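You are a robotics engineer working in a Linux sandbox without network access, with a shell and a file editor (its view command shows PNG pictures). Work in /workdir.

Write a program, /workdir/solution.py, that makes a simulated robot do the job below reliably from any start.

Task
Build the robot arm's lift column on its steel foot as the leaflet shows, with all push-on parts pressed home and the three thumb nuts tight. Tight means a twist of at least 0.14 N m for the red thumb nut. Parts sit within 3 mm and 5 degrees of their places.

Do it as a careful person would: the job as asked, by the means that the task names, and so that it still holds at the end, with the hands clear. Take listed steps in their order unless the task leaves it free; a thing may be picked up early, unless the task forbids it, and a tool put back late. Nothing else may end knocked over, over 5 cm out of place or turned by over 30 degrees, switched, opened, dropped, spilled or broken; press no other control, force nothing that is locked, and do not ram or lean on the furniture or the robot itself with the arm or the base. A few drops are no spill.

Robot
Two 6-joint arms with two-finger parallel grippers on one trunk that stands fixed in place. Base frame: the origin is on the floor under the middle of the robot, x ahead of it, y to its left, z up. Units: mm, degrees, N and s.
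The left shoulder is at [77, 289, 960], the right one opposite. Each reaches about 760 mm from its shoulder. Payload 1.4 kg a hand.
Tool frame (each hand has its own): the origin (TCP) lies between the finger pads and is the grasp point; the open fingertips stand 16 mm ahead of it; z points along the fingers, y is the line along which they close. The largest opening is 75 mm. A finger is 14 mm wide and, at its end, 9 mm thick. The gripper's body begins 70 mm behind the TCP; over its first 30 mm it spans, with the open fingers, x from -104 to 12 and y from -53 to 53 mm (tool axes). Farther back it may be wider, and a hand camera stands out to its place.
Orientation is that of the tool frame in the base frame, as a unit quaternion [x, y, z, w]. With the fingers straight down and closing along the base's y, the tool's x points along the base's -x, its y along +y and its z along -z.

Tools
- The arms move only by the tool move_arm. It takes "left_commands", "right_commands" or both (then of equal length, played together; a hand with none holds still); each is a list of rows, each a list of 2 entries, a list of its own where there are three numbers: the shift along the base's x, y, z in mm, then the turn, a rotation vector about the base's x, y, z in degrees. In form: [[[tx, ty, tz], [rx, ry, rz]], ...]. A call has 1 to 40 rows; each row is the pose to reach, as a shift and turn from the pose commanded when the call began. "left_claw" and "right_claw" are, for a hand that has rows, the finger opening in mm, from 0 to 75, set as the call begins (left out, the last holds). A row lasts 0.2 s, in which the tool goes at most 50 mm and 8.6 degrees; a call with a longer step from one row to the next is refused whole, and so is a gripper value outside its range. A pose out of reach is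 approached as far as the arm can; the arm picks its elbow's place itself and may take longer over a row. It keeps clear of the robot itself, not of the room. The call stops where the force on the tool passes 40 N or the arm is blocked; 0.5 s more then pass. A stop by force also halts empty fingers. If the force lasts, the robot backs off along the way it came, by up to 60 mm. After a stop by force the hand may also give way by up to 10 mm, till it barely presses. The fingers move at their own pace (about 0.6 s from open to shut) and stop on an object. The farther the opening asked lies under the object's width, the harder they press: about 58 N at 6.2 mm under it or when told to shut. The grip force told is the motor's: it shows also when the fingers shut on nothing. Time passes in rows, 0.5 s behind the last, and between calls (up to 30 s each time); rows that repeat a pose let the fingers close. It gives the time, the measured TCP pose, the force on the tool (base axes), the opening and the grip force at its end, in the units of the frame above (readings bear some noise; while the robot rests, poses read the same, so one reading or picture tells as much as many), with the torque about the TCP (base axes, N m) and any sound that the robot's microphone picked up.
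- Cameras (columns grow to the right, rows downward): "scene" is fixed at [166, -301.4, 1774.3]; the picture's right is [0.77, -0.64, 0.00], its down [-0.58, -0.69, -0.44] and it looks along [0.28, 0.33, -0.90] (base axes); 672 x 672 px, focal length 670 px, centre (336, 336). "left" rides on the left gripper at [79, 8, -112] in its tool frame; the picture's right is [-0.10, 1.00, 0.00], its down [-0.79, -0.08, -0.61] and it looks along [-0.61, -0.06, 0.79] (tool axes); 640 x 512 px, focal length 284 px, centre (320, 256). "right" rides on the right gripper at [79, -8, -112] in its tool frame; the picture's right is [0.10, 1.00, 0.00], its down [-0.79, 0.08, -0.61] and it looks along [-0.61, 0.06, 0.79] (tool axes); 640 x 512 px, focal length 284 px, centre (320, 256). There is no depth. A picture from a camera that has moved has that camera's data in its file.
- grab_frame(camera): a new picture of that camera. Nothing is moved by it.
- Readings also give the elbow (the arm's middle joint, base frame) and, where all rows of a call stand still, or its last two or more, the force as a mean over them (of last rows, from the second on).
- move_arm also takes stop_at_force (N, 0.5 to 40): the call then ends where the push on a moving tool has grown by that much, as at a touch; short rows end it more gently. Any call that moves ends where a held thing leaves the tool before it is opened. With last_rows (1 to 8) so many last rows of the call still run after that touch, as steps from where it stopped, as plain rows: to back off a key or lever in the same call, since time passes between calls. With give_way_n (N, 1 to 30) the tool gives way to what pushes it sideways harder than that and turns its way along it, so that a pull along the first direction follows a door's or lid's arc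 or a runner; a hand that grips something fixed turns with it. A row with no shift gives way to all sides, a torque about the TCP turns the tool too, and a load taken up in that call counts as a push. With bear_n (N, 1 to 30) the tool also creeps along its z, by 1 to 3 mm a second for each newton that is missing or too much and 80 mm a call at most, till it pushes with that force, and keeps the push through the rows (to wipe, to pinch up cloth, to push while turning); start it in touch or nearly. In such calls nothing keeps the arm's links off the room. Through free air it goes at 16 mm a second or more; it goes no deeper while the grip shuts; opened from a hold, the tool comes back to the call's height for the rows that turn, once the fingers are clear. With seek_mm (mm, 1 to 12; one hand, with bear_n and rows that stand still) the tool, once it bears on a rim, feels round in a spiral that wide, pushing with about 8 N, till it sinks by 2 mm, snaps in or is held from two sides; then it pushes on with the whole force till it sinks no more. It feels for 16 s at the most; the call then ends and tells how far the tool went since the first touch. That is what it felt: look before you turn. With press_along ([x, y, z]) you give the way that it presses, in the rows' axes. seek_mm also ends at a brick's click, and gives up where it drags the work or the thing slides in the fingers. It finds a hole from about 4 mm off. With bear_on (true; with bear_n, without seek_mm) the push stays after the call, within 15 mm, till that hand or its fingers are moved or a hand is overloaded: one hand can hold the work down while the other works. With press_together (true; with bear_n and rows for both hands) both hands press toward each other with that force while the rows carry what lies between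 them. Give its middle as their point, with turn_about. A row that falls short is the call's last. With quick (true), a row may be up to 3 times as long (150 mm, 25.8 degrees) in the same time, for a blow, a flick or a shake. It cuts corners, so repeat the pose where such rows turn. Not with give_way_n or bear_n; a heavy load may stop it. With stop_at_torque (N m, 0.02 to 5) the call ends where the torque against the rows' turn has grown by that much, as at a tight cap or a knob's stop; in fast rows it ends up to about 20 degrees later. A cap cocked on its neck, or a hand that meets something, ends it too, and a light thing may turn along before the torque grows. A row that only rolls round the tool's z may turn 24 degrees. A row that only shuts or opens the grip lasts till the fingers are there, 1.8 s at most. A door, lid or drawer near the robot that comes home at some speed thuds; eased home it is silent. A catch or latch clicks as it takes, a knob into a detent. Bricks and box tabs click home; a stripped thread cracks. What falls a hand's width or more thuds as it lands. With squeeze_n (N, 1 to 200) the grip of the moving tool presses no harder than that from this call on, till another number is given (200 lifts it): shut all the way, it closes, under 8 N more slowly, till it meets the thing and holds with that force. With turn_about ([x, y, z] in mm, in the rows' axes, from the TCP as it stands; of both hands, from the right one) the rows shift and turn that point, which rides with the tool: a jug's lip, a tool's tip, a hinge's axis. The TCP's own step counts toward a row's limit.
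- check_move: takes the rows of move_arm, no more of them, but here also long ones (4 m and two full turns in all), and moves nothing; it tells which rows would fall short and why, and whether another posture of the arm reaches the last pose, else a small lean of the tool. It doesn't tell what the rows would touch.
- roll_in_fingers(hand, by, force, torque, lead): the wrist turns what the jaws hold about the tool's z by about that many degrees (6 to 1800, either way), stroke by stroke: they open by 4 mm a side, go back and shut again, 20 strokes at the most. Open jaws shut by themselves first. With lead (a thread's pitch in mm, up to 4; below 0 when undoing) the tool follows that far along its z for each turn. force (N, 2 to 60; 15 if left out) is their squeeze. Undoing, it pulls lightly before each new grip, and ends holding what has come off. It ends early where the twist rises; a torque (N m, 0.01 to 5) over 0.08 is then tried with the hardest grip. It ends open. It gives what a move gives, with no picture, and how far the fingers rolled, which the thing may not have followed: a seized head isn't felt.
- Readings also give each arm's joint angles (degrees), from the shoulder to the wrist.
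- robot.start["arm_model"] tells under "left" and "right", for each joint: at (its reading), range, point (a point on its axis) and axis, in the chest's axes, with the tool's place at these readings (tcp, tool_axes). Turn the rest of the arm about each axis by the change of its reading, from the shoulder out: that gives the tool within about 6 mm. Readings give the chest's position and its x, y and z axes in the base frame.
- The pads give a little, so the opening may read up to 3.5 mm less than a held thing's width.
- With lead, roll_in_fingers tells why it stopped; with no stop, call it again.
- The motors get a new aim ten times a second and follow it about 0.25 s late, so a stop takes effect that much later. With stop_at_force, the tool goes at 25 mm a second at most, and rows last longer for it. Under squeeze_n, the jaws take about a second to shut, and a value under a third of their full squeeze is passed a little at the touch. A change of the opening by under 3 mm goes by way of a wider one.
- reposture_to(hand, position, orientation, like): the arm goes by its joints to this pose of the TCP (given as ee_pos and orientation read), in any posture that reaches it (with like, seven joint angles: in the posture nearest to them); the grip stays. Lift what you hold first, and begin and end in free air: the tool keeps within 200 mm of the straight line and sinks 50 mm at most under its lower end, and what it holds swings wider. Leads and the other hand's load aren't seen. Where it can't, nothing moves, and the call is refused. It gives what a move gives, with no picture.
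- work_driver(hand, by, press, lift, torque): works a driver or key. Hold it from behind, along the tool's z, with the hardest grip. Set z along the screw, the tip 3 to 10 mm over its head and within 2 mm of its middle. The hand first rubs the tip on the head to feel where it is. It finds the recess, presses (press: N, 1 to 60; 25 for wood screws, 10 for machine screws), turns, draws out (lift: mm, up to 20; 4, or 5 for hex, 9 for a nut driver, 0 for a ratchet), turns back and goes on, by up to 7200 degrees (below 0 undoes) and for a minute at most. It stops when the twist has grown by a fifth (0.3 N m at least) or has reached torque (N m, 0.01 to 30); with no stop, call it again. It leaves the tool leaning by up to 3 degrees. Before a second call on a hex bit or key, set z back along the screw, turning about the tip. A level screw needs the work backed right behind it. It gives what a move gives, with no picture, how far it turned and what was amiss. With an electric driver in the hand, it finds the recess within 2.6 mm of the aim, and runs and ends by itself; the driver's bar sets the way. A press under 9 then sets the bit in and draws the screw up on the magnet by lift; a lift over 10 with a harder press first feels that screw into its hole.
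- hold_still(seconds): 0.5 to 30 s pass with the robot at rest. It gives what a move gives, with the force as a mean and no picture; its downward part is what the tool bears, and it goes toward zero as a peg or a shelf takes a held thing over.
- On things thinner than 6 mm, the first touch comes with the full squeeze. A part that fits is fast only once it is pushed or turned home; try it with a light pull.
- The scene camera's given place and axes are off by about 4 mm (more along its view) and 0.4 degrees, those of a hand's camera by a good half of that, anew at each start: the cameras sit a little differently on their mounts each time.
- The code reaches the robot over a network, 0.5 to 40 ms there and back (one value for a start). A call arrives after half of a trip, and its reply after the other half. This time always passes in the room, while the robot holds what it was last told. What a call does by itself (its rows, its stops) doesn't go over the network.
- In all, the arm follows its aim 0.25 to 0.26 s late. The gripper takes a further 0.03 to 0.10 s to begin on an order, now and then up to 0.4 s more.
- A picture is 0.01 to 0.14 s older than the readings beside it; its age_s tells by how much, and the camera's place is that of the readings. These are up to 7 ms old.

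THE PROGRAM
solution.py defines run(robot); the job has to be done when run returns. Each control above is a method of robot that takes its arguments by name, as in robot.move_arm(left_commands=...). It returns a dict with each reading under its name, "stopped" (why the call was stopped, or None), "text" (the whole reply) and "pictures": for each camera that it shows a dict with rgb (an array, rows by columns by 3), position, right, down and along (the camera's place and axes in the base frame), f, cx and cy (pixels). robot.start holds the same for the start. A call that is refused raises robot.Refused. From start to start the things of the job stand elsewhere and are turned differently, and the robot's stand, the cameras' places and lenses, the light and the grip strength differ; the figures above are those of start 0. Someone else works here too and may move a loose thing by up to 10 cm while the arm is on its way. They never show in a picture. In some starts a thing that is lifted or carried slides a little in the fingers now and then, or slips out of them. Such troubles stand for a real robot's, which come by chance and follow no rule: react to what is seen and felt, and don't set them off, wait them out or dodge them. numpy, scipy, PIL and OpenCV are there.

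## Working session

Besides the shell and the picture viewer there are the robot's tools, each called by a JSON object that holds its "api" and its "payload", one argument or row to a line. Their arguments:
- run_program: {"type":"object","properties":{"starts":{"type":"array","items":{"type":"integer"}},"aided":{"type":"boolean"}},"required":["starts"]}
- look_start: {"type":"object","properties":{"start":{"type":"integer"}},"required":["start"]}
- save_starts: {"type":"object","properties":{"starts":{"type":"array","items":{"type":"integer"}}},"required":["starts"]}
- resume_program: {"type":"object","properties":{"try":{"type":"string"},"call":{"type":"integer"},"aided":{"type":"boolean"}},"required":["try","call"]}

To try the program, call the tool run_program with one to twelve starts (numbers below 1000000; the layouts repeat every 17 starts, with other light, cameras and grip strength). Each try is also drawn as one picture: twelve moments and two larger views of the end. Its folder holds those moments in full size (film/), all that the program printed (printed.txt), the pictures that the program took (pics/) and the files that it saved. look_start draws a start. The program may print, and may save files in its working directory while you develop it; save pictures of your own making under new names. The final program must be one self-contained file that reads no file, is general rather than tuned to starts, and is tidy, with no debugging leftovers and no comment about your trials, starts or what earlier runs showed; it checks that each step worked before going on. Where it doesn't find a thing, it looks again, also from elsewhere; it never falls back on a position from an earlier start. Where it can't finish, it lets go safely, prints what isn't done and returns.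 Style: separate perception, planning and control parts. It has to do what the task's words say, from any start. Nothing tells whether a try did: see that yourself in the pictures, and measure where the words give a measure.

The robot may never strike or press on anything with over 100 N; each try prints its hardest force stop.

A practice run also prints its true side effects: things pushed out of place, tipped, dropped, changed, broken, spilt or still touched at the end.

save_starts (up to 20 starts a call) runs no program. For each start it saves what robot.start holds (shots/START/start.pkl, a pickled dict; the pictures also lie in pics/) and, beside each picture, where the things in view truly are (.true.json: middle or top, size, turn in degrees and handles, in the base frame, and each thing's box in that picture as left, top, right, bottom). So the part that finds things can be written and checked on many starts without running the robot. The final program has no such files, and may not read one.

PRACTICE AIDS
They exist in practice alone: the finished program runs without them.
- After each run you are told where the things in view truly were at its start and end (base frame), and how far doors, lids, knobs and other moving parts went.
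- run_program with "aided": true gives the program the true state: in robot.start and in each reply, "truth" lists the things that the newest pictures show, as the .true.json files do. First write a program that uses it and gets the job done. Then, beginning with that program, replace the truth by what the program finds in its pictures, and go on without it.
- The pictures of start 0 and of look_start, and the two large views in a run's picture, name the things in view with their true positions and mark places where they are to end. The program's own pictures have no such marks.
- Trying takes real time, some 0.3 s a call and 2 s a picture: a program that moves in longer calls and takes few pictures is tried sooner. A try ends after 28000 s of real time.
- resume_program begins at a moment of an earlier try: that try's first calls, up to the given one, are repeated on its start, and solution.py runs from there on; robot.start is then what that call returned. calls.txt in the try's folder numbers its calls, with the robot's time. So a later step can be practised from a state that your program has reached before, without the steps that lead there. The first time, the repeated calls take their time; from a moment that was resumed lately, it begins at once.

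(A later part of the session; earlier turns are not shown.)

```bash
cd /workdir; cat src/00* src/10* src/20* src/30*
```

```text
"""Builds the lift column on its steel foot, in the order of the leaflet.

The file has six parts: geometry, models (of the robot and of the kit), perception, planning,
control, and the job that ties them together. Units are mm, degrees and N; poses are 4 x 4
matrices in the robot's base frame unless a comment says otherwise.
"""
from collections import namedtuple
from contextlib import suppress
from dataclasses import dataclass, field
from functools import cached_property, lru_cache
from itertools import product

import cv2
import numpy as np
from scipy.optimize import linear_sum_assignment
from scipy.spatial import ConvexHull
from scipy.spatial.transform import Rotation
# ======================================================================================
# Geometry
# ======================================================================================

def turn(vector):
    """Rotation matrix of a rotation vector in degrees."""
    return Rotation.from_rotvec(np.radians(vector)).as_matrix()


def turn_vector(R):
    return np.degrees(Rotation.from_matrix(R).as_rotvec())


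def pose(place=(0, 0, 0), R=np.eye(3)):
    place, R = np.asarray(place, float), np.asarray(R, float)
    T = np.zeros(np.broadcast_shapes(place.shape[:-1], R.shape[:-2]) + (4, 4))
    T[..., :3, :3], T[..., :3, 3], T[..., 3, 3] = R, place, 1
    return T


def hinge(axis, angle, place=(0, 0, 0)):
    """Pose turned by angle (or by an array of angles) about axis 0, 1 or 2."""
    a = np.radians(angle)
    R = np.zeros(np.shape(a) + (3, 3))
    i, j = (axis + 1) % 3, (axis + 2) % 3
    R[..., axis, axis] = 1
    R[..., i, i] = R[..., j, j] = np.cos(a)
    R[..., j, i], R[..., i, j] = np.sin(a), -np.sin(a)
    return pose(place, R)


def inv(T):
    R = np.swapaxes(T[..., :3, :3], -1, -2)
    return pose(-(R @ T[..., :3, 3:])[..., 0], R)


def apply(T, points):
    """Points (n, 3) moved by one pose or by a stack of poses."""
    return np.asarray(points) @ np.swapaxes(T[..., :3, :3], -1, -2) + T[..., None, :3, 3]


def nudge(T, step):
    """T shifted and turned along its own axes by a 6-vector."""
    step = np.asarray(step, float)
    return T @ pose(step[..., :3], turn(step[..., 3:]))


def gap(A, B):
    """The 6-vector that nudges A onto B."""
    D = inv(A) @ B
    return np.r_[D[:3, 3], turn_vector(D[:3, :3])]


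def raised(T, height):
    return pose(np.multiply.outer(height, [0, 0, 1])) @ T


def yaw_of(T):
    return np.degrees(np.arctan2(T[1, 0], T[0, 0]))


def lean_of(T):
    return np.degrees(np.arccos(np.clip(T[2, 2], -1, 1)))


def wrap(angle, period=360):
    return (angle + period / 2) % period - period / 2


def line(A, B, step=10.0, step_turn=3.0):
    """Poses on the straight way from A (left out) to B."""
    d = gap(A, B)
    n = int(max(np.linalg.norm(d[:3]) / step, np.linalg.norm(d[3:]) / step_turn)) + 1
    return nudge(A, np.arange(1, n + 1)[:, None] / n * d)


def tool_at(place, heading, tilt):
    """Tool pose with level jaws; heading is the way it looks, tilt its lean from straight down."""
    return hinge(2, heading, place) @ hinge(1, 180 - np.asarray(tilt, float))


def box(x0, x1, y0, y1, z0, z1):
    return np.array([[x0, y0], [x1, y0], [x1, y1], [x0, y1]], float), z0, z1


def ring_points(radius, z, n=12, centre=(0, 0)):
    a = (np.arange(n) + 0.5) * 2 * np.pi / n
    return np.c_[centre[0] + radius * np.cos(a), centre[1] + radius * np.sin(a), np.full(n, z)]


def grid(*axes):
    return np.stack(np.meshgrid(*axes, indexing="ij"), -1).reshape(-1, len(axes)).astype(float)


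def skin(corners, step):
    """Points about step apart all over the convex hull of the corners."""
    corners = np.asarray(corners, float)
    points = []
    for face in corners[ConvexHull(corners).simplices]:
        n = int(2 * np.linalg.norm(face - np.roll(face, 1, 0), axis=1).max() / step) + 1
        share = grid(np.arange(n + 1), np.arange(n + 1)) / n
        share = share[share.sum(1) < 1.0001]
        points.append(face[0] + share @ (face[1:] - face[0]))
    points = np.vstack(points)
    return np.vstack([corners, points[np.unique(np.round(points / step), axis=0, return_index=True)[1]]])


class Shape:
    """A solid of upright cylinders (x, y, r, z0, z1), upright convex prisms (outline, z0, z1) and
    convex hulls, with the edges that a picture shows of it. rings (x, y, r, z) and lines (a, b)
    are further edges, such as the rims of holes."""

    def __init__(self, cylinders=(), prisms=(), hulls=(), rings=(), lines=(), step=1.5):
        self.cylinders = np.array(cylinders, float).reshape(-1, 5)
        solids = [np.array([[*p, z] for p in o for z in (z0, z1)]) for o, z0, z1 in prisms] + list(hulls)
        faces = [np.unique(ConvexHull(s).equations.round(6), axis=0) for s in solids]
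        self.planes = np.tile([0, 0, 0, -1e3], (len(faces), max(map(len, faces), default=1), 1))
        for planes, face in zip(self.planes, faces):
            planes[:len(face)] = face
        self.pieces = solids + [np.vstack([ring_points(r, z, 16, (x, y)) for z in ends])
                                for x, y, r, *ends in self.cylinders]
        edges = [np.zeros((0, 9))]

        def add_line(a, b, outward):
            a, b = np.array(a, float), np.array(b, float)
            length = np.linalg.norm(b - a)
            n = int(np.clip(length / step, 1, 24))
            share = (np.arange(n)[:, None] + 0.5) / n
            edges.append(np.c_[a + share * (b - a), np.tile([*(b - a) / length, *outward], (n, 1))])

        def add_circle(x, y, r, z, side):
            unit = ring_points(1, 0, int(np.clip(6.3 * r / step, 10, 48)))
            outward = unit * abs(side) + [0, 0, -side if side else 1]
            edges.append(np.c_[[x, y, z] + r * unit, np.cross([0, 0, 1], unit), outward])

        for outline, z0, z1 in prisms:
            along = np.roll(outline, -1, 0) - outline
            out = along[:, ::-1] * [1, -1] / np.linalg.norm(along, axis=1)[:, None]
            for k, corner in enumerate(outline):
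                add_line([*corner, z1], [*(corner + along[k]), z1], [*out[k], -1])
                add_line([*corner, z0], [*(corner + along[k]), z0], [*out[k], 1])
                add_line([*corner, z0], [*corner, z1], [*(out[k] + out[k - 1]), 0])
        for x, y, r, z0, z1 in self.cylinders:
            add_circle(x, y, r, z1, 1)
            add_circle(x, y, r, z0, -1)
        for ring in rings:
            add_circle(*ring, 0)
        for a, b in lines:
            add_line(a, b, (0, 0, 0))
        edges = np.vstack(edges)
        edges = edges[~self.holds(edges[:, :3] + 0.3 * edges[:, 6:])]
        self.points, self.tangents = edges[:, :3], edges[:, 3:6]
        flanks = []
        for x, y, r, z0, z1 in self.cylinders:
            n = int(np.clip((z1 - z0) / step, 1, 20))
            flanks += [(x, y, r, z0 + (k + 0.5) / n * (z1 - z0), side) for k in range(n) for side in (-1, 1)]
        self.flanks = np.array(flanks).reshape(-1, 5)

    @cached_property
    def surface(self):
        return np.vstack([skin(piece, 6.0) for piece in self.pieces])

    @cached_property
    def ball(self):
        """The middle and the radius of a ball round it."""
        corners = np.vstack(self.pieces)
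        middle = (corners.min(0) + corners.max(0)) / 2
        return middle, np.linalg.norm(corners - middle, axis=1).max() + 2

    def holds(self, points):
        c, z = self.cylinders, points[:, 2:]
        radial = np.linalg.norm(points[:, None, :2] - c[:, :2], axis=2)
        in_cylinder = (radial < c[:, 2] - 0.05) & (z > c[:, 3] + 0.05) & (z < c[:, 4] - 0.05)
        depth = np.einsum("mkj,nj->nmk", self.planes[..., :3], points) + self.planes[..., 3]
        return in_cylinder.any(1) | (depth < -0.05).all(2).any(1)

    def edges(self, eye):
        """Edge points and their tangents, with the flanks of the cylinders as seen from eye."""
        centre, r, z, side = self.flanks[:, :2], *self.flanks[:, 2:].T
        d = eye[:2] - centre
        a = np.arctan2(d[:, 1], d[:, 0]) + side * np.arccos(r / np.maximum(np.hypot(*d.T), r))
        flank = np.c_[centre + r[:, None] * np.c_[np.cos(a), np.sin(a)], z]
        return np.vstack([self.points, flank]), np.vstack([self.tangents, np.tile([0, 0, 1.0], (len(z), 1))])

    def hides(self, eye, points, grow=-0.12):
        """Which points the solid, grown by so much, hides from eye."""
        rays, c = points - eye, self.cylinders
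        with np.errstate(divide="ignore", invalid="ignore"):
            offset = eye[:2] - c[:, :2]
            a, b = (rays[:, :2] ** 2).sum(1)[:, None], rays[:, :2] @ offset.T
            root = np.sqrt(b * b - a * ((offset ** 2).sum(1) - (c[:, 2] + grow) ** 2))
            low, high = (c[:, 3] - grow - eye[2]) / rays[:, 2:], (c[:, 4] + grow - eye[2]) / rays[:, 2:]
            enter = np.maximum((-b - root) / a, np.minimum(low, high)).clip(0)
            leave = np.minimum((-b + root) / a, np.maximum(low, high)).clip(None, 1)
            hidden = (enter < leave).any(1)
            slope = np.einsum("mkj,nj->nmk", self.planes[..., :3], rays) + 1e-12
            cross = (grow - self.planes[..., 3] - self.planes[..., :3] @ eye) / slope
            enter = np.where(slope < 0, cross, 0).max(2).clip(0)
            leave = np.where(slope > 0, cross, 1).min(2).clip(None, 1)
        return hidden | (enter < leave).any(1)
# ======================================================================================
# Models: the robot
# ======================================================================================

SIDES = {"left": 1, "right": -1}
JOINT_RANGE = np.array([[-120, 120], [-60, 118], [2, 175], [-88, 88], [-75, 75], [-118, 118]], float)
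UPPER_ARM, FOREARM, WRIST = 264.0, (245.0, 60.0), 74.0
FLANGE = np.array([-44, 0, -166.3])
LONGEST_STRETCH = 513.0
OPEN = 75.0
JOINT_GIVE = np.array([0, 0.03, 0.02, 0.62, 0.85, 0])
JOINT_SOFTNESS = np.array([0.2, 0.16, 0.22, 3.4, 3.2, 4.5])
BASE_PLAY = 0.12
PLATFORM_EDGE, PLATFORM_TOP = 152, 880
PLATFORM = Shape([(65, y, 62, 0, 1010) for y in (-300, 300)], [box(-100, PLATFORM_EDGE, -452, 452, 0, PLATFORM_TOP)])
PLATFORM_ZONE = Shape(PLATFORM.cylinders, [box(-100, PLATFORM_EDGE + 8, -452, 452, 0, PLATFORM_TOP + 8)])


def shoulder(side):
    return np.array([60, 300 * side, 959.9])


def link_poses(side, q):
    """Poses of forearm, wrist and tool for joint angles q (..., 6)."""
    q = np.moveaxis(np.asarray(q, float), -1, 0)
    forearm = hinge(2, q[0], shoulder(side)) @ hinge(1, q[1], (20, 0, 0)) @ hinge(1, q[2] - 90, (0, 0, UPPER_ARM))
    wrist = forearm @ hinge(1, q[3] - 90, (FOREARM[0], 0, FOREARM[1]))
    return forearm, wrist, wrist @ hinge(0, q[4], (0, 0, -WRIST)) @ hinge(2, q[5]) @ hinge(1, 180, FLANGE)


def forward(side, q):
    return link_poses(side, q)[2]


def inverse(side, T):
    """Joint angles for tool poses T, and the slack left to the nearest limit (below 0: no reach)."""
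    centre = T[..., :3, 3] + T[..., :3, :3] @ FLANGE - shoulder(side)
    azimuth = np.degrees(np.arctan2(centre[..., 1], centre[..., 0]))
    R = (hinge(2, -azimuth) @ T)[..., :3, :3]
    pitch = np.degrees(np.arctan2(R[..., 0, 2], -R[..., 2, 2]))
    R = hinge(1, pitch)[..., :3, :3] @ R
    yaw = np.degrees(np.arcsin(np.clip(R[..., 1, 2], -1, 1)))
    roll = np.degrees(np.arctan2(-R[..., 0, 1], -R[..., 0, 0]))
    out = np.hypot(centre[..., 0], centre[..., 1]) - WRIST * np.sin(np.radians(pitch)) - 20
    up = centre[..., 2] + WRIST * np.cos(np.radians(pitch))
    stretch, lower = np.hypot(out, up), np.hypot(*FOREARM)

    def corner(a, b, c):
        return np.degrees(np.arccos(np.clip((a * a + b * b - c * c) / (2 * a * b), -1, 1)))

    lift = np.degrees(np.arctan2(out, up)) - corner(UPPER_ARM, stretch, lower)
    elbow = 180 - corner(UPPER_ARM, lower, stretch) + np.degrees(np.arctan2(FOREARM[1], FOREARM[0]))
    q = np.stack([azimuth, lift, elbow, 180 - pitch - lift - elbow, yaw, roll], -1)
    slack = np.minimum(q - JOINT_RANGE[:, 0], JOINT_RANGE[:, 1] - q).min(-1)
    return q, np.minimum(slack, LONGEST_STRETCH - stretch)


def overdrive(side, q, force):
    """How far each joint's aim has to lie beyond q for the tool to push with this force."""
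    places = forward(side, q + np.eye(7, 6) * 0.01)[:, :3, 3]
    return (places[:6] - places[6]) @ force / 1000 / np.radians(0.01) * JOINT_SOFTNESS


def sag(side, q):
    """How far the links' own weight bends each joint beyond its motor, in degrees."""
    forearm, wrist, tool = link_poses(side, np.asarray(q)[..., None, :] + np.eye(7, 6) * 0.01)
    masses = ((0.8, tool, (-32, 0, -105)), (0.45, wrist, (25, 0, -55)), (1.8, forearm, (78, 0, 28)))
    energy = sum(9.81e-3 * mass * (link[..., 2, :] @ [*centre, 1]) for mass, link, centre in masses)
    return (energy[..., 6:] - energy[..., :6]) / np.radians(0.01) * JOINT_GIVE


# A finger is a blade: rows of (z, x of its back edge, x of its front edge, thickness), tool frame.
BLADE = [(16, -6.4, 5.6, 3.0), (-7, -25, 6, 6.7), (-11, -29, 6, 7.4), (-25, -45, 6.3, 12.7),
         (-38, -75, 6.6, 18), (-45, -104, 7, 22), (-56, -104, 12, 22)]
PALM = grid((-104, 12), (-42, 42), (-90, -56))
PALM_CLEARANCE = np.array([(x, side * y, z) for x, y in ((10, 30), (-22, 52), (-68, 52), (-103, 33))
                           for side in (-1, 1) for z in (-100, -56)])


def finger_hulls(opening, pieces=tuple(zip(BLADE, BLADE[1:])), least=0):
    return [np.array([(x, side * (opening / 2 + y), z) for z, back, front, thick in rows
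                      for x in (back, front) for y in (0, max(thick, least))])
            for side in (-1, 1) for rows in pieces]


def drum(axis, radius, start, end, centre=(0, 0, 0)):
    ends = np.vstack([ring_points(radius, start), ring_points(radius, end)])
    return np.roll(ends, axis + 1, axis=1) + centre


def camera_hulls(side):
    bar = np.vstack([grid([x], y + np.array([-4, 4]), (-124, -116)) for x, y in ((0, 0), (80, 8 * side))])
    return [bar, grid((72, 100), 8 * side + np.array([-14, 14]), (-138, -110))]


@lru_cache(128)
def hand_shape(opening, side=0):
    """The hand with the outline of its fingers as edges; given a side, with its camera too."""
    lines = []
    for sign in (-1, 1):
        back = [(4.5, 0.1, 16), (-6.4, 0.2, 16), (-25.3, 0.6, -7), (-45, 2.6, -25)]
        front = [(5.6, 3, 15), (6, 7.4, -11.3), (6.4, 14.7, -29.8), (7, 22.3, -49.6)]
        for chain in [back, front] + [[(5.6, 0.7, 16), (5.6, 1.3, 16)]] * 3:
            chain = [(x, sign * (opening / 2 + y), z) for x, y, z in chain]
            lines += zip(chain, chain[1:])
    return Shape(hulls=finger_hulls(opening) + [PALM, HAND_MOTOR] + camera_hulls(side) * abs(side), lines=lines)


@lru_cache(128)
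def hand_points(side, opening):
    """Points all over the space that the hand and its camera take up, tool frame."""
    hulls = finger_hulls(opening, [BLADE], 8) + [PALM_CLEARANCE, HAND_MOTOR] + camera_hulls(side)
    return np.vstack([skin(hull, 5.0) for hull in hulls])


HAND_MOTOR = drum(2, 31, -170, -90, (-44, 0, 0))
WRIST_POINTS = np.vstack([skin(drum(0, 33, -35, 88, (0, 0, -WRIST)), 11), skin(drum(1, 35, -42, 42), 11),
                          skin(grid((0, 88), (-33, 33), (-WRIST, 0)), 11)])
FOREARM_POINTS = skin(drum(0, 38, 0, FOREARM[0], (0, 0, FOREARM[1])), 12)


def arm_points(side, q, hand):
    """Points all over an arm at postures q, given those of its hand."""
    forearm, wrist, tool = link_poses(side, q)
    return np.concatenate([apply(tool, hand), apply(wrist, WRIST_POINTS), apply(forearm, FOREARM_POINTS)], -2)


# An arm's errors: six joint offsets, a nudge of its base and a nudge of its camera.
ARM_ERROR_SPREAD = np.array([1, 0.7, 0.7, 2, 2, 2] + [8, 4, 2.5, 0.4, 0.7, 0.01] + [0.5, 0.5, 1, 0.15, 0.15, 0.15])
# ======================================================================================
# Models: the kit. A part's frame stands on its lowest point; the foot's has the motor's axis
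# as z and looks along y at the rear rod.
# ======================================================================================

TABLE = 742.0
RODS = [(-58, 0), (58, 0), (0, 58)]
FRONT = (0, -52)


def frame(x, y, inner, z0, z1, centre=(0, 0)):
    """The four walls of a pocket."""
    (u, v), (a, b) = centre, inner
    return [box(u - x, u - a, v - y, v + y, z0, z1), box(u + a, u + x, v - y, v + y, z0, z1),
            box(u - x, u + x, v + b, v + y, z0, z1), box(u - x, u + x, v - y, v - b, z0, z1)]


def tee(height):
    return [box(-76.3, 76.3, -18.2, 18.2, 0, height), box(-18.2, 18.2, 18.2, 76.3, 0, height)]


def octagon(a, c, z0, z1):
    return np.array([[a, -c], [a, c], [c, a], [-c, a], [-a, c], [-a, -c], [-c, -a], [c, -a]], float), z0, z1


FOOT = Shape(
    cylinders=[(x, y, *piece) for x, y in RODS for piece in ((12, 8, 75), (4.8, 75, 174.5), (2.65, 174.5, 192))],
    prisms=[box(-84.9, 84.9, -70, 79.9, 7.1, 7.2), *frame(24.8, 24.8, (21.35, 21.35), 8, 19.1)[:3],
            box(-24.8, -9.2, -24.8, -21.35, 8, 19.1), box(9.2, 24.8, -24.8, -21.35, 8, 19.1),
            box(-13, 13, -60.6, -43.4, 8, 53), box(-8.2, 8.2, -58.8, -55.3, 53, 61.3),
            box(-8.2, 8.2, -48.7, -45.2, 53, 61.3)], step=2.0)

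# A grip: the point of the part that the finger tips come down to, the headings that the hand may
# have there (None: any), the part's width between the pads, and how far it may swivel there.
Grip = namedtuple("Grip", "point headings width drawback swivel", defaults=[0, 0.5])


@dataclass(eq=False)
class Kind:
    """A kind of part. spots: points of it by their colour. symmetry: in how many turns it looks the
    same (0: it is round). seats: where it is to end, in the foot's frame. gates: the heights above
    its seat at which it may meet a rim. drops: heights from which it may be left to slide home.
    lean and rest: how far it may lean, and how high it rests, before it is taken."""
    name: str
    shape: Shape
    spots: dict
    symmetry: int
    grips: list
    seats: list
    gates: tuple
    joint: str = "slides"
    drops: tuple = (0,)
    lean: float = 0.3
    rest: float = 0

    @property
    def entry(self):
        return self.gates[0]

    @cached_property
    def halo(self):
        """Points on the table just round it."""
        ways = ring_points(1, 0, 16)
        corners = np.vstack(self.shape.pieces) * [1, 1, 0]
        return corners[(ways @ corners.T).argmax(1)] + ways * (5 + self.radius / 15)

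    @cached_property
    def height(self):
        return np.vstack(self.shape.pieces)[:, 2].max()

    @cached_property
    def radius(self):
        return np.linalg.norm(np.vstack(self.shape.pieces)[:, :2], axis=1).max()


def disc(name, radius, height, holes, spots, grip_heights, seats, gates, hub=(0, 0), **more):
    """A round part, which may stand on a hub (radius, height)."""
    cylinders = [(0, 0, radius, hub[1], height)] + [(0, 0, hub[0], 0, hub[1])] * (hub[1] > 0)
    shape = Shape(cylinders, rings=[(0, 0, r, height) for r in holes])
    grips = [Grip((0, 0, z), None, 2 * radius, k) for k, z in enumerate(grip_heights)]
    return Kind(name, shape, spots, 0, grips, seats, gates, **more)


def tee_grips(z, drawback=0):
    return [Grip((x * share, y * share, z), (0, 180) if x else (90, 270), 36.3, drawback + k)
            for k, share in enumerate((0.65, 1)) for x, y in RODS]


def on_rods(z):
    return [(x, y, z) for x, y in RODS[::-1]]


MOTOR = Kind(
    "stepper motor",
    Shape([(0, 0, 10.5, 38, 39.7), (0, 0, 2.3, 39.7, 60)], [octagon(21, 16.8, 0, 38), box(-8, 8, -28, -21, 1.5, 7.5)],
          rings=[(x, y, 1.5, 38) for x, y in product((-15.5, 15.5), repeat=2)]),
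    {"not green": np.vstack([ring_points(16, 38), ring_points(20.5, 19)]), "grey": ring_points(15, 38)}, 1,
    [Grip((0, y, z), (90, 270), 42, (z - 24 - y / 2) / 8) for y in (0, -7, -14) for z in (24, 29)]
    + [Grip((0, 0, 26), (0, 180), 42, 1), Grip((0, 0, 42), (*range(0, 250, 18), *range(254, 287, 4), *range(300, 360, 15)), 4.6, 8, 4)],
    [(0, 0, 8)], (11,), drops=(0, 6))
SWITCH = Kind(
    "limit switch",
    Shape([(0, 0, 1.9, 21, 26)], [box(-12, 12, -7.6, 7.6, 8.6, 9.6), box(-9.7, 9.7, -3.4, 3.4, 9.6, 21)]),
    {"red": grid((-11, -5, 5, 11), (-6.3, 6.3), [9.6]), "black": grid((-7.5, -5, 5, 7.5), [0], (16, 20))}, 2,
    [Grip((0, 0, 12.5), (90, 270), 19.4, 1), Grip((0, 0, 12.5), (0, 180), 6.9)], [(*FRONT, 56)], (6,), "clicks")
COUPLER = disc("shaft coupler", 9.35, 25, [5], {"blue": np.vstack([ring_points(7.4, 25), ring_points(5, 8)])},
               (10, 16), [(0, 0, 56)], (12,), joint="clicks")
SPINDLE = Kind(
    "spindle", Shape([(0, 0, 4, 0, 18), (0, 0, 10.8, 18, 22), (0, 0, 4.9, 22, 35), (0, 0, 3.75, 35, 139)]),
    {"brass": ring_points(8, 22)}, 0, [Grip((0, 0, 95), None, 8)], [(0, 0, 69)], (12,), "clicks", lean=2, rest=4)
STOP = disc("bump stop", 13.9, 15.5, [5.2], {"black": np.vstack([ring_points(10, 15.5), ring_points(13.5, 8)])},
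            (2.5, 7), on_rods(75), (117, 100), drops=(0, 15, 30, 45, 60, 75))
CARRIAGE = Kind(
    "carriage",
    Shape(prisms=tee(17.5) + [box(-15.1, 15.1, -61.6, -18.2, 0, 7.7), *frame(15.1, 9.6, (12.1, 6.7), 7.7, 17.5, FRONT)],
          rings=[(x, y, 9.5, 17.5) for x, y in RODS] + [(0, 0, 5, 17.5)], step=2.5),
    {"orange": np.r_[grid((-72, -40, -20, 20, 40, 72), (-12, 12), [17]), grid((-12, 12), (-50, -30, 30, 45, 72), [8])]},
    1, [Grip((0, -50, 2.5), (90, 270), 30), *tee_grips(3, 1)], [(0, 0, 91)], (118, 13), drops=(0, 10, 25, 45))
BUSH = Kind(
    "rod bearing",
    Shape([(0, 0, 9.2, 0, 16.5), (0, 0, 15, 16.5, 19.3), (0, 0, 9.3, 19.3, 35.5)], rings=[(0, 0, 5.3, 35.5)]),
    {"not green": ring_points(12.3, 19.3), "grey": ring_points(7.4, 35.5)}, 0,
    [Grip((0, 0, 24), None, 18.6), Grip((0, 0, 29), None, 18.6, 1)], on_rods(93), (99, 82, 16))
SERVO = Kind(
    "servo", Shape([(0, 0, 2.4, 26, 31.7)], [box(-11.4, 11.4, -6, 6, 0, 26)]),
    {"blue": grid((-9.5, -6, 6, 9.5), (-4, 4), [26])}, 2,
    [Grip((0, 0, 13), (90, 270), 23), Grip((0, 0, 13), (0, 180), 12)], [(*FRONT, 99)], (10,))
PINION = disc("pinion", 11.7, 14, [], {"yellow": np.vstack([ring_points(9, 14), ring_points(4, 14, 4)])},
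              [4], [(*FRONT, 126)], (5,), hub=(5, 5.7), joint="clicks", lean=8)
PLATE = Kind(
    "top plate",
    Shape([(0, 0, 14.8, 10, 14)], tee(10), rings=[(x, y, 3, 10) for x, y in RODS] + [(0, 0, 12.6, 14)], step=2.5),
    {"white": np.r_[grid((-72, -45, -25, 25, 45, 72), (-12, 12), [10]), grid((-12, 12), (30, 45, 72), [10])]}, 1,
    tee_grips(2), [(0, 0, 175)], (33, 17))
BEARING = disc("ball bearing", 11.5, 8, [9.6, 6.3, 4.2], {"red": ring_points(8, 8), "not red": ring_points(4.3, 8)},
               [2], [(0, 0, 185)], (23,), joint="lies", drops=[3])
NUT = disc("thumb nut", 10.7, 12, [2.7], {"red": np.vstack([ring_points(9, 12, 6), ring_points(4.7, 12)])},
           [4.5], on_rods(185), (7,), hub=(6.5, 3), joint="screws")
WHEEL = disc("hand wheel", 14.5, 20, [], {"purple": np.vstack([ring_points(11, 20), ring_points(4, 20, 4)])},
             [8], [(0, 0, 200)], (8,), hub=(8.4, 9), joint="clicks")

ORDER = [MOTOR, SWITCH, COUPLER, SPINDLE, STOP, CARRIAGE, BUSH, SERVO, PINION, PLATE, BEARING, NUT, WHEEL]

STAND = Kind("foot", FOOT, {"grey": grid((-75, -35, 35, 75), (-62, -30, 35, 72), [7])}, 1, [], [], ())
SPINDLE_SWAY = Shape([(0, 0, 8, 0, 142)])
THREAD_LENGTH, THREAD_PITCH = 5.3, 1.0
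CUP = Shape([(0, 0, 10.5, 4, 21)], [box(-22, 22, -28, 28, 0, 4)])
MOTOR_PLUG = grid((-5, 0, 5), (-26, -24), [7.5])
LEAFLET_WIDTH = 420
LEAFLET = Shape(prisms=[box(k * 6, 200, -225, 225, 0, k * 10.4 + 14) for k in range(25)])

# The space that is kept clear of until it has been looked at.
UNSEEN = Shape(prisms=[box(150, 570, -400, 790, 0, 200), box(150, 570, -790, -400, 0, 240), box(570, 930, -790, 790, 0, 290)])
LOW_THINGS = Shape(prisms=[box(150, 930, -790, 790, 0, 55)])
```

```bash
cd /workdir; cat src/40* src/43*
```

```text
# ======================================================================================
# Perception: pictures, and fitting shapes to their edges
# ======================================================================================

# Ranges of hue (degrees), saturation and brightness.
COLOURS = {"red": (-15, 17, 0.27, 1, 0.09, 1), "orange": (17, 36, 0.5, 1, 0.3, 1), "brass": (32, 56, 0.45, 1, 0.25, 1),
           "yellow": (38, 70, 0.32, 1, 0.42, 1), "blue": (198, 234, 0.38, 1, 0.15, 1), "purple": (245, 300, 0.28, 1, 0.2, 1),
           "black": (-30, 330, 0, 0.27, 0, 0.33), "grey": (-30, 330, 0, 0.19, 0.24, 1), "white": (-30, 330, 0, 0.2, 0.66, 1),
           "green": (100, 180, 0.17, 1, 0.08, 1)}


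class View:
    """A picture with the pose of its camera. blockers are (shape, pose, growth) of what hides things."""

    def __init__(self, picture, camera, blockers=()):
        self.rgb, self.focal = picture["rgb"], picture["f"]
        self.centre = np.array([picture["cx"], picture["cy"]]) - 0.5
        self.camera, self.blockers = camera, list(blockers)
        self.sightings = []

    def set_tool(self, tool):
        """Places a hand camera's view by the pose of its tool."""
        self.tool, self.camera = tool, tool @ self.arm.mount()
        self.blockers[:1] = [(hand_shape(self.opening), tool, 1.2)]

    @cached_property
    def smooth(self):
        return cv2.GaussianBlur(self.rgb.astype(np.float32), (0, 0), 0.6)

    @cached_property
    def edge_maps(self):
        """How clearly each pixel lies on an edge, for each of 8 directions of its normal."""
        gx, gy = cv2.Sobel(self.smooth, -1, 1, 0), cv2.Sobel(self.smooth, -1, 0, 1)
        scale = (self.smooth.mean(2) + 60) * 0.8
        slopes = [np.linalg.norm(gx * np.cos(a) + gy * np.sin(a), axis=2) / scale for a in np.arange(8) * np.pi / 8]
        return np.array([cv2.GaussianBlur(np.clip(slopes[k] - slopes[k - 4], 0, 1) * 255, (0, 0), 1.0)
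                         for k in range(8)]).astype(np.uint8)

    @cached_property
    def colours(self):
        """For each colour, how far each pixel has it."""
        hsv = cv2.cvtColor(self.smooth / 255, cv2.COLOR_RGB2HSV)
        hsv[..., 0] = (hsv[..., 0] + 30) % 360 - 30
        hsv[hsv[..., 2] < 0.09, 1] = 0
        shares = {name: cv2.GaussianBlur(cv2.inRange(hsv, limits[::2], tuple(np.add(limits[1::2], 1e-3))), (3, 3), 0.7)
                  for name, limits in COLOURS.items()}
        return shares | {f"not {name}": 255 - shares[name] for name in ("green", "red")}

    @cached_property
    def clear(self):
        """255 where the hand itself isn't in the picture."""
        mask = np.full(self.rgb.shape[:2], 255, np.uint8)
        for hull in finger_hulls(self.opening) + [PALM]:
            cv2.fillConvexPoly(mask, cv2.convexHull(self.project(hull, self.tool).astype(np.int32)), 0)
        return cv2.erode(mask, np.ones((9, 9)))

    def fade(self):
        """Frees the memory of the picture; the sightings stay."""
        for name in ("rgb", "smooth", "edge_maps", "colours", "clear"):
            self.__dict__.pop(name, None)

    def coarseness(self, T):
        """About how many mm a pixel covers of something that lies at T."""
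        sight = self.camera[:3, 3] - T[:3, 3]
        distance = np.linalg.norm(sight)
        return distance / self.focal / np.sqrt(max(sight[2] / distance, 0.05))

    def project(self, points, T=np.eye(4)):
        seen = apply(inv(self.camera) @ T, points)
        return seen[..., :2] / seen[..., 2:].clip(1) * self.focal + self.centre

    def inside(self, pixels):
        return ((pixels > 3) & (pixels < np.array(self.rgb.shape[1::-1]) - 4)).all(-1)

    def lookup(self, image, pixels, *channel):
        u, v = np.moveaxis(np.round(pixels).astype(int), -1, 0)
        return image[(*channel, v.clip(0, self.rgb.shape[0] - 1), u.clip(0, self.rgb.shape[1] - 1))]

    def shows(self, points, others=()):
        """Which of these base-frame points are in the picture and hidden by nothing."""
        eye = self.camera[:3, 3]
        seen = self.inside(self.project(points)) & ((points - eye) @ self.camera[:3, 2] > 20)
        rays = points - eye
        lengths = np.linalg.norm(rays, axis=1)
        for shape, T, grow in [*self.blockers, *others]:
            middle, radius = shape.ball
            middle = T[:3, :3] @ middle + T[:3, 3] - eye
            along = np.minimum(rays @ middle / lengths, lengths)
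            near = seen & (middle @ middle - 2 * along * (rays @ middle) / lengths + along ** 2 < radius ** 2)
            if near.any():
                seen[near] = ~shape.hides((eye - T[:3, 3]) @ T[:3, :3], (points[near] - T[:3, 3]) @ T[:3, :3], grow)
        return seen

    def outline(self, bodies, T, others=()):
        """The visible edges of bodies, given as (shape, pose in T): their points in T's frame,
        their pixels and their normals in the picture."""
        points, tangents = [], []
        for shape, local in bodies:
            p, t = shape.edges(apply(inv(T @ local), [self.camera[:3, 3]])[0])
            points.append(apply(local, p))
            tangents.append(t @ local[:3, :3].T)
        points, tangents = np.vstack(points), np.vstack(tangents)
        seen = self.shows(apply(T, points), [(shape, T @ local, -0.12) for shape, local in bodies] + list(others))
        pixels = self.project(points[seen], T)
        along = self.project(points[seen] + 0.1 * tangents[seen], T) - pixels
        along /= np.linalg.norm(along, axis=1)[:, None] + 1e-12
        return points[seen], pixels, along[:, ::-1] * [1, -1]

    def edges_near(self, pixels, normals, reach):
        """For each pixel, how far along its normal the likeliest edge lies, and how clear that is."""
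        if not len(pixels):
            return np.zeros(0), np.zeros(0)
        steps = np.arange(-reach - 1, reach + 1.01, 0.5)
        places = pixels[:, None] + steps[:, None] * normals[:, None]
        along = normals[:, None, ::-1] * [1, -1]
        colours = sum(cv2.remap(self.smooth, (places + k * along).astype(np.float32), None, cv2.INTER_LINEAR,
                                borderMode=cv2.BORDER_REPLICATE) for k in (-1, 0, 1)) / 3
        slope = 100 * np.linalg.norm(colours[:, 2:] - colours[:, :-2], axis=2) / (colours[:, 1:-1].mean(2) + 60)
        peak = (slope[:, 1:-1] >= slope[:, :-2]) & (slope[:, 1:-1] > slope[:, 2:])
        merit = peak * np.sqrt(slope[:, 1:-1]) * np.exp(-0.5 * (steps[2:-2] / (0.7 * reach)) ** 2)
        best, rows = merit.argmax(1), np.arange(len(pixels))
        before, at, after = (slope[rows, best + k] for k in range(3))
        offset = steps[best + 2] + 0.25 * (before - after) / np.minimum(before - 2 * at + after, -1e-6)
        clearness = (merit.max(1) > 0) * np.clip((at - 2.2) / 7, 0, 1)
        return np.where(clearness > 0, offset, 0), clearness

    def leverage(self, T, points, normals):
        """Pixels that each edge point moves along its normal for each nudge of T."""
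        local = inv(self.camera) @ T
        seen = apply(local, points)
        pull = self.focal / seen[:, 2:] * np.c_[normals, -(normals * seen[:, :2]).sum(1) / seen[:, 2]]
        pull = pull @ local[:3, :3]
        return np.c_[pull, np.radians(np.cross(points, pull))]


# quality: the share of the expected edges that were found; information: inverse covariance of a nudge.
Fit = namedtuple("Fit", "pose quality edges information")
EDGE_NOISE = 0.8


def alone(shape):
    return [(shape, np.eye(4))]


def fit(views, bodies, start, spread, prior=None, others=(), reaches=(4, 3, 3, 2, 2, 1.5), pivot=np.eye(4), near=1e4):
    """The pose near start at which the edges of bodies best match the views, given that it lies
    within about spread (a nudge at pivot) of prior. Edges within near of the pivot count most."""
    T, prior = start @ pivot, (start if prior is None else prior) @ pivot
    bodies = [(shape, inv(pivot) @ local) for shape, local in bodies]
    stiffness = np.diag(1 / np.asarray(spread, float) ** 2)
    for reach in reaches:
        rows = []
        for view in views:
            points, pixels, normals = view.outline(bodies, T, others)
            rows.append(np.c_[view.leverage(T, points, normals), *view.edges_near(pixels, normals, reach),
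                              1 + (points ** 2).sum(1) / near ** 2])
        rows = np.vstack(rows)
        J, (offset, clearness, remoteness) = rows[:, :6], rows[:, 6:].T
        step, drift = np.zeros(6), gap(T, prior)
        for _ in range(4):
            weight = clearness / (1 + ((offset - J @ step) / (0.3 * reach)) ** 2) / EDGE_NOISE ** 2 / remoteness
            information = J.T @ (weight[:, None] * J)
            step = np.linalg.solve(information + stiffness, J.T @ (weight * offset) + stiffness @ drift)
        T = nudge(T, step)
    found = (clearness * (abs(offset - J @ step) < 0.8)).sum()
    return Fit(T @ inv(pivot), found / max(len(rows), 20), len(rows), information)


def edge_scores(view, bodies, T, guesses, others=(), most=250):
    """How well the outline that bodies have at T matches the picture at each of the guessed poses."""
    points, _, normals = view.outline(bodies, T, others)
    if len(points) < 8:
        return np.zeros(len(guesses))
    thin = slice(None, None, len(points) // most + 1)
    channel = np.round(np.arctan2(normals[thin, 1], normals[thin, 0]) * 8 / np.pi).astype(int) % 8
    return view.lookup(view.edge_maps, view.project(points[thin], guesses), channel).mean(1) / 255


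def camera_pose(picture):
    U, _, V = np.linalg.svd(np.stack([picture["right"], picture["down"], picture["along"]], 1))
    return pose(picture["position"], U @ V)


def swing_search(view, bodies, T, angle, others=()):
    """T swung about the camera, by up to angle, to where its outline matches best."""
    steps = np.arange(-angle, angle + 0.01, 0.4)
    guesses = view.camera @ pose(R=turn(grid(steps, steps, steps[len(steps) // 2 % 3::3]))) @ inv(view.camera) @ T
    return guesses[edge_scores(view, bodies, T, guesses, others, 150).argmax()]


def fit_mount(picture, mount, opening):
    """The true pose of a hand's camera in the tool frame, from the outline of the open fingers."""
    view, hand = View(picture, np.eye(4)), hand_shape(opening)
    points = apply(inv(mount), hand.points)
    outline = Shape(hulls=[PALM - [0, 0, 1000]])
    outline.points, outline.tangents = points, hand.tangents @ mount[:3, :3]
    result = fit([view], alone(outline), np.eye(4), [1.5, 1.5, 3, 0.15, 0.15, 0.15], reaches=(9, 8, 6, 4, 4, 3, 2, 1.5))
    return mount @ inv(result.pose), result.quality
# ======================================================================================
# Perception: finding things, and calibrating the arms by them
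# ======================================================================================

@dataclass(eq=False)
class Thing:
    """Something that lies on the table. For a round one, the yaw of its pose means nothing."""
    kind: Kind
    pose: np.ndarray
    quality: float = 1
    relays: int = 0
    seen: list = field(default_factory=list)


SURE, LIKELY = 0.76, 0.45


def colour_scores(view, kind, T, guesses, others=()):
    """How far the picture has a kind's colours on it and not round it, at each of the guessed poses."""
    def shares(colour, spots):
        spots = spots[view.shows(apply(T, spots), [(kind.shape, T, -1.0), *others])]
        return view.lookup(view.colours[colour], view.project(spots, guesses)) / 255

    on = [share.mean(1) for share in map(shares, kind.spots, kind.spots.values()) if share.size] or [np.zeros(len(guesses))]
    around = shares(next(iter(kind.spots)), kind.halo)
    return (np.mean(on, 0) + np.min(on, 0)) / 2 * (1 - 0.6 * around.sum(1) / max(around.shape[1], 4))


def search(view, kind, T, shifts, yaws=(0,), others=()):
    """Of the poses made from T by these base-frame shifts and own yaws, the likeliest, with its score."""
    best = (-1, T)
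    for yaw in yaws:
        turned = T @ hinge(2, yaw)
        guesses = pose(shifts) @ turned
        scores = (edge_scores(view, alone(kind.shape), turned, guesses, others, 120)
                  + 0.6 * colour_scores(view, kind, turned, guesses, others))
        best = max(best, (scores.max(), guesses[scores.argmax()]), key=lambda pair: pair[0])
    return best


def locate(view, kind, T, reach, turn_reach=0, others=()):
    """Fits a thing that lies within reach of T, turned by up to turn_reach. The fit's quality
    counts edges and colours alike."""
    pixel = np.linalg.norm(view.camera[:3, 3] - T[:3, 3]) / view.focal
    turn_reach = min(turn_reach, 180 / kind.symmetry) if kind.symmetry else 0
    for step in (max(2.5 * pixel, kind.radius / 12), 1.2 * pixel)[int(reach < 12 * pixel and turn_reach < 20):]:
        turn_step = np.clip(2 * np.degrees(step / kind.radius), 2, 15)
        steps = np.arange(-int(reach / step), int(reach / step) + 1) * step
        yaws = np.arange(-int(turn_reach / turn_step), int(turn_reach / turn_step) + 1) * turn_step
        T = search(view, kind, T, grid(steps, steps, [0]), yaws, others)[1]
        reach, turn_reach = 1.5 * step, turn_step * bool(kind.symmetry)
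    level = hinge(2, yaw_of(T), (*T[:2, 3], TABLE + kind.rest))
    spread = [4, 4, 0.5 + kind.lean / 8, kind.lean, kind.lean, 6 if kind.symmetry else 1e-3]
    result = fit([view], alone(kind.shape), T, spread, level, others, (3, 2, 2, 1.5))
    colour = colour_scores(view, kind, result.pose, result.pose[None], others)[0]
    return result._replace(quality=np.sqrt(result.quality * colour))


def showing(views, kind, T, others=()):
    """The views that show most of a thing, the best first."""
    points = apply(T, kind.shape.points[::len(kind.shape.points) // 30 + 1])
    views = [view for view in views if view.shows(points, others).mean() > 0.75]
    return sorted(views, key=lambda view: view.coarseness(T))


SWEEP_CORNER, SWEEP_SIZE, SWEEP_CELL = np.array([140, -540]), (380, 540), 2.0
SWEEP_PLACES = (SWEEP_CORNER + grid(*map(np.arange, SWEEP_SIZE)) * SWEEP_CELL).reshape(*SWEEP_SIZE, 2)


def top_down(views, colour, height):
    """A map of how far the views agree on a colour at this height above the table."""
    plane = np.array([[0, SWEEP_CELL, SWEEP_CORNER[0]], [SWEEP_CELL, 0, SWEEP_CORNER[1]], [0, 0, TABLE + height], [0, 0, 1]])
    total, cover = np.zeros((2, *SWEEP_SIZE), np.float32)
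    for view in views:
        lens = np.array([[view.focal, 0, view.centre[0]], [0, view.focal, view.centre[1]], [0, 0, 1]])
        mapping, eye = lens @ inv(view.camera)[:3] @ plane, view.camera[:3, 3]
        depth = mapping[2, 0] * np.arange(SWEEP_SIZE[1]) + mapping[2, 1] * np.arange(SWEEP_SIZE[0])[:, None] + mapping[2, 2]
        has, clear = (cv2.warpPerspective(image, mapping, SWEEP_SIZE[::-1], flags=cv2.INTER_LINEAR | cv2.WARP_INVERSE_MAP)
                      for image in (view.colours[colour], view.clear))
        shadow = eye[0] + (PLATFORM_EDGE - eye[0]) * (eye[2] - TABLE) / max(eye[2] - PLATFORM_TOP, 1)
        weight = clear / 255 * (depth > 30) * (SWEEP_PLACES[..., 0] > shadow) * (300 / depth.clip(200)) ** 3
        total += weight * has / 255
        cover += weight
    return total / (cover + 0.05)


def find_mat(views):
    """The corners (least and greatest x and y) of the work mat."""
    green = cv2.morphologyEx(np.uint8(top_down(views, "green", 0) > 0.4), cv2.MORPH_OPEN, np.ones((5, 5)))
    _, labels, stats, _ = cv2.connectedComponentsWithStats(green)
    places = SWEEP_PLACES[labels == 1 + stats[1:, cv2.CC_STAT_AREA].argmax()]
    return np.percentile(places, (0.1, 99.9), axis=0)


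def find_surroundings(views, mat):
    """The leaflet that leans at the back of the mat, and the space beyond the mat, as bodies."""
    width = int(LEAFLET_WIDTH / SWEEP_CELL)
    green = top_down(views, "green", 0)
    paper, front = cv2.blur(top_down(views, "grey", 0) - green, (width, 11)), cv2.blur(green, (width, 5))
    edge = SWEEP_PLACES[np.unravel_index((np.roll(paper, -5, 0) + np.roll(front, 3, 0)).argmax(), SWEEP_SIZE)]
    (_, right), (far, left) = mat
    beyond = [box(max(far, edge[0] + 110) + 15, 1200, -900, 900, 0, 900)]
    for distance, height in ((55, 50), (125, 240)):
        beyond += [box(150, 1200, -900, right - distance, 0, height), box(150, 1200, left + distance, 900, 0, height)]
    return [(LEAFLET, pose([*edge, TABLE])), (Shape(prisms=beyond), pose((0, 0, TABLE)))]


def colour_peaks(views, kind, count, allowed=1):
    """The places on the table where the views best agree on a patch of a kind's colours."""
    heat = 0
    for colour, spots in kind.spots.items():
        if colour != "not red":
            share = top_down(views, colour, kind.rest + spots[:, 2].max()) * np.float32(allowed)
            size = max(0.8 * np.linalg.norm(spots[:, :2], axis=1).mean(), 7) / SWEEP_CELL
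            share = cv2.GaussianBlur(share, (0, 0), size)
            xx, yy, xy = (cv2.Sobel(share, -1, *order, scale=size ** 2 / 4) for order in ((2, 0), (0, 2), (1, 1)))
            heat += (-(xx + yy) / 2 - np.hypot((xx - yy) / 2, xy)) * (np.float32(allowed) > 0)
    cells = np.argwhere((heat == cv2.dilate(heat, np.ones((13, 13)))) & (heat > 0.01))
    return [pose([*SWEEP_PLACES[tuple(cell)], TABLE + kind.rest]) for cell in cells[np.argsort(-heat[tuple(cells.T)])[:count]]]


def plug_scores(views, T, others):
    """For each quarter turn of the motor at T, how likely the views make it that its plug is there."""
    scores = []
    for turned in T @ hinge(2, np.arange(4) * 90):
        points, shares = apply(turned, MOTOR_PLUG), [(0.4, 2)]
        for view in views:
            seen = view.project(points[view.shows(points, [(MOTOR.shape, turned, -0.3), *others])])
            shares += [(share / 255, view.coarseness(T) ** -2) for share in view.lookup(view.colours["grey"], seen)]
        scores.append(np.average(np.array(shares)[:, 0], weights=np.array(shares)[:, 1]))
    return np.array(scores)


def recognise(views, kind, T, others):
    """A thing of this kind near T, as the views that show it best have it; or None."""
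    thing, qualities, views = Thing(kind, T), [], showing(views, kind, T, others)
    for view in views[:4]:
        result = locate(view, kind, thing.pose, *((10, 8) if thing.seen else (8 + kind.radius / 3, 180)), others)
        if kind in (CARRIAGE, PLATE) and not thing.seen and LIKELY - 0.1 < result.quality < 0.8:
            turned = [locate(view, kind, result.pose @ hinge(2, yaw), 12, 8, others) for yaw in (90, 180, 270)]
            result = max(result, *turned, key=lambda other: other.quality)
        qualities.append(result.quality)
        if result.quality > LIKELY:
            thing.pose = thing.pose if thing.seen else result.pose
            thing.seen.append((view, result.pose))
        if len(qualities) > 1 and (max(qualities) < LIKELY - 0.1 or sorted(qualities)[-2] > SURE):
            break
    if not thing.seen:
        return None
    thing.quality = np.mean(sorted(qualities + [LIKELY])[-2:])
    if kind is MOTOR:
        scores = plug_scores(views, thing.pose, others)
        quarter = hinge(2, 90 * scores.argmax())
        thing.pose, thing.seen = thing.pose @ quarter, [(view, T @ quarter) for view, T in thing.seen]
        thing.quality = min(thing.quality, LIKELY + 0.05 + np.ptp(np.sort(scores)[-2:]) * 0.7)
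    return thing


def beside(mat, places):
    return np.linalg.norm(places - places.clip(*mat), axis=-1)


def open_ground(known, mat):
    """A map of how likely each place of the table is to hold a thing that isn't known yet."""
    return (Terrain(known).levels[3][cell_of(SWEEP_PLACES)] < TABLE + 3) * np.clip(1.3 - beside(mat, SWEEP_PLACES) / 60, 0.2, 1)


def detect(views, wanted, known, mat):
    """Finds things on the table, given how many of each kind are wanted and the bodies that are known."""
    others, finds = [(shape, T, 1.0) for shape, T in known + [(PLATFORM, np.eye(4))]], []
    ground, allowed = Terrain(known), open_ground(known, mat)
    for kind in sorted(wanted, key=lambda kind: "not green" in kind.spots):
        for thing in (thing for thing in finds if "not green" in kind.spots and thing.quality > SURE):
            allowed[np.linalg.norm(SWEEP_PLACES - thing.pose[:2, 3], axis=2) < 0.8 * thing.kind.radius + 6] = 0
        for T in colour_peaks(views, kind, wanted[kind] + (4 if len(wanted) > 3 else 9), allowed):
            if sum(thing.quality > SURE and thing.kind is kind for thing in finds) < wanted[kind] + (kind is NUT):
                thing = recognise(views, kind, T, others)
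                if thing and ground.room(apply(raised(thing.pose, 9), kind.shape.surface * [0.8, 0.8, 0])[None], 0)[0] >= 0:
                    finds.append(thing)
    for bearing in [thing for thing in finds if thing.kind is BEARING and thing.quality > 0.55]:
        finds = [thing for thing in finds if thing.kind is not NUT or np.linalg.norm(gap(thing.pose, bearing.pose)[:2]) > 10]
    finds.sort(key=lambda thing: -thing.quality)
    places = np.array([thing.pose[:2, 3] for thing in finds]).reshape(-1, 2)
    slots = [kind for kind, count in wanted.items() for _ in range(count)]
    merit, choice = np.zeros((len(slots), len(finds))), {}
    for thing, place in zip(finds, places):
        first = np.argmax(np.linalg.norm(places - place, axis=1) < max(17, 0.8 * thing.kind.radius))
        for slot in (slot for slot, kind in enumerate(slots) if kind is thing.kind and (slot, first) not in choice):
            merit[slot, first], choice[slot, first] = thing.quality - LIKELY - 0.25 * (beside(mat, place) > 30), thing
    detect.finds = finds  #dev
    return [choice[pair] for pair in zip(*linear_sum_assignment(merit.clip(0), maximize=True)) if merit[pair] > 0]


def match_foot(view, T, angle, bodies=alone(FOOT)):
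    """Fits the foot, with what is built on it, in a view whose pose may be off by so many degrees."""
    start = swing_search(view, bodies, T, angle)
    return fit([view], bodies, start, [30, 30, 30, 10, 10, 10], reaches=(8, 6, 4, 4, 3, 2, 2, 1.5))


def spot_foot(view):
    """The best fit of the foot anywhere in a view."""
    fits = []
    for T in colour_peaks([view], STAND, 3):
        steps = np.arange(-48, 49, 6)
        score, T = search(view, STAND, T, grid(steps, steps, [0]), np.arange(0, 180, 6))
        if score > 0.4:
            fits += [match_foot(view, T @ hinge(2, yaw), 2) for yaw in (0, 90, 180, 270)]
    return max(fits, key=lambda result: result.quality * (result.edges > 200), default=None)


def sight(view, thing, seen):
    """Notes where a view shows a thing, for the calibration."""
    marks = np.array([(0, 0, min(0.7 * thing.kind.height, 25))])
    if thing.kind is STAND:
        marks = np.vstack([grid((-80, 0, 80), (-65, 75), [7]), on_rods(75), on_rods(180)])
    pixels = view.project(marks, seen)
    view.sightings.append((thing, marks[view.inside(pixels)], pixels[view.inside(pixels)]))


def calibrate(arms, views):
    """Fits the errors of both arms, and the places of the things, to all sightings."""
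    things = list({thing: 0 for view in views for thing, *_ in view.sightings})
    n, shifts = len(ARM_ERROR_SPREAD), pose(np.eye(3)[:2] * 0.1)
    stiffness = 1 / np.r_[ARM_ERROR_SPREAD, ARM_ERROR_SPREAD, np.tile([30, 30, 10], len(things))] ** 2
    for tolerance in (30, 5, 2, 1.5):
        normal = np.diag(stiffness)
        pull = -stiffness * np.r_[arms[0].errors, arms[1].errors, np.zeros(3 * len(things))]
        for view in (view for view in views if view.sightings):
            errors = view.arm.errors + 0.1 * np.eye(n + 1, n)
            cameras = view.arm.true_pose(view.joints, view.play, errors) @ view.arm.mount(errors)
            rows, misses, noise = [], [], []
            for thing, marks, pixels in view.sightings:
                moved = np.array([*(shifts @ thing.pose), thing.pose @ hinge(2, 0.1)])
                seen = apply(np.vstack([inv(cameras[-1]) @ moved, inv(cameras) @ thing.pose]), marks)
                seen = (seen[..., :2] / seen[..., 2:] * view.focal + view.centre).reshape(len(seen), -1)
                slopes, row = (seen[:-1] - seen[-1]).T / 0.1, np.zeros((pixels.size, len(stiffness)))
                row[:, 2 * n + 3 * things.index(thing):][:, :3] = slopes[:, :3]
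                row[:, n * arms.index(view.arm):][:, :n] = slopes[:, 3:]
                rows.append(row)
                misses.append(pixels.ravel() - seen[-1])
                noise += [0.3 * (1 + (misses[-1] ** 2).mean() / tolerance ** 2) ** 2] * pixels.size
            rows = np.vstack(rows)
            wobble = rows[:, n * arms.index(view.arm):][:, :6] * 0.08
            weighted = np.linalg.solve(np.diag(noise) + wobble @ wobble.T, rows).T
            normal += weighted @ rows
            pull += weighted @ np.concatenate(misses)
        step = np.linalg.solve(normal, pull)
        for arm, change in zip(arms, step[:2 * n].reshape(2, n)):
            arm.errors = arm.errors + change
        for thing, (x, y, yaw) in zip(things, step[2 * n:].reshape(-1, 3)):
            thing.pose = pose((x, y, 0)) @ thing.pose @ hinge(2, yaw)
    for view in views:
        view.arm.place_view(view)
```

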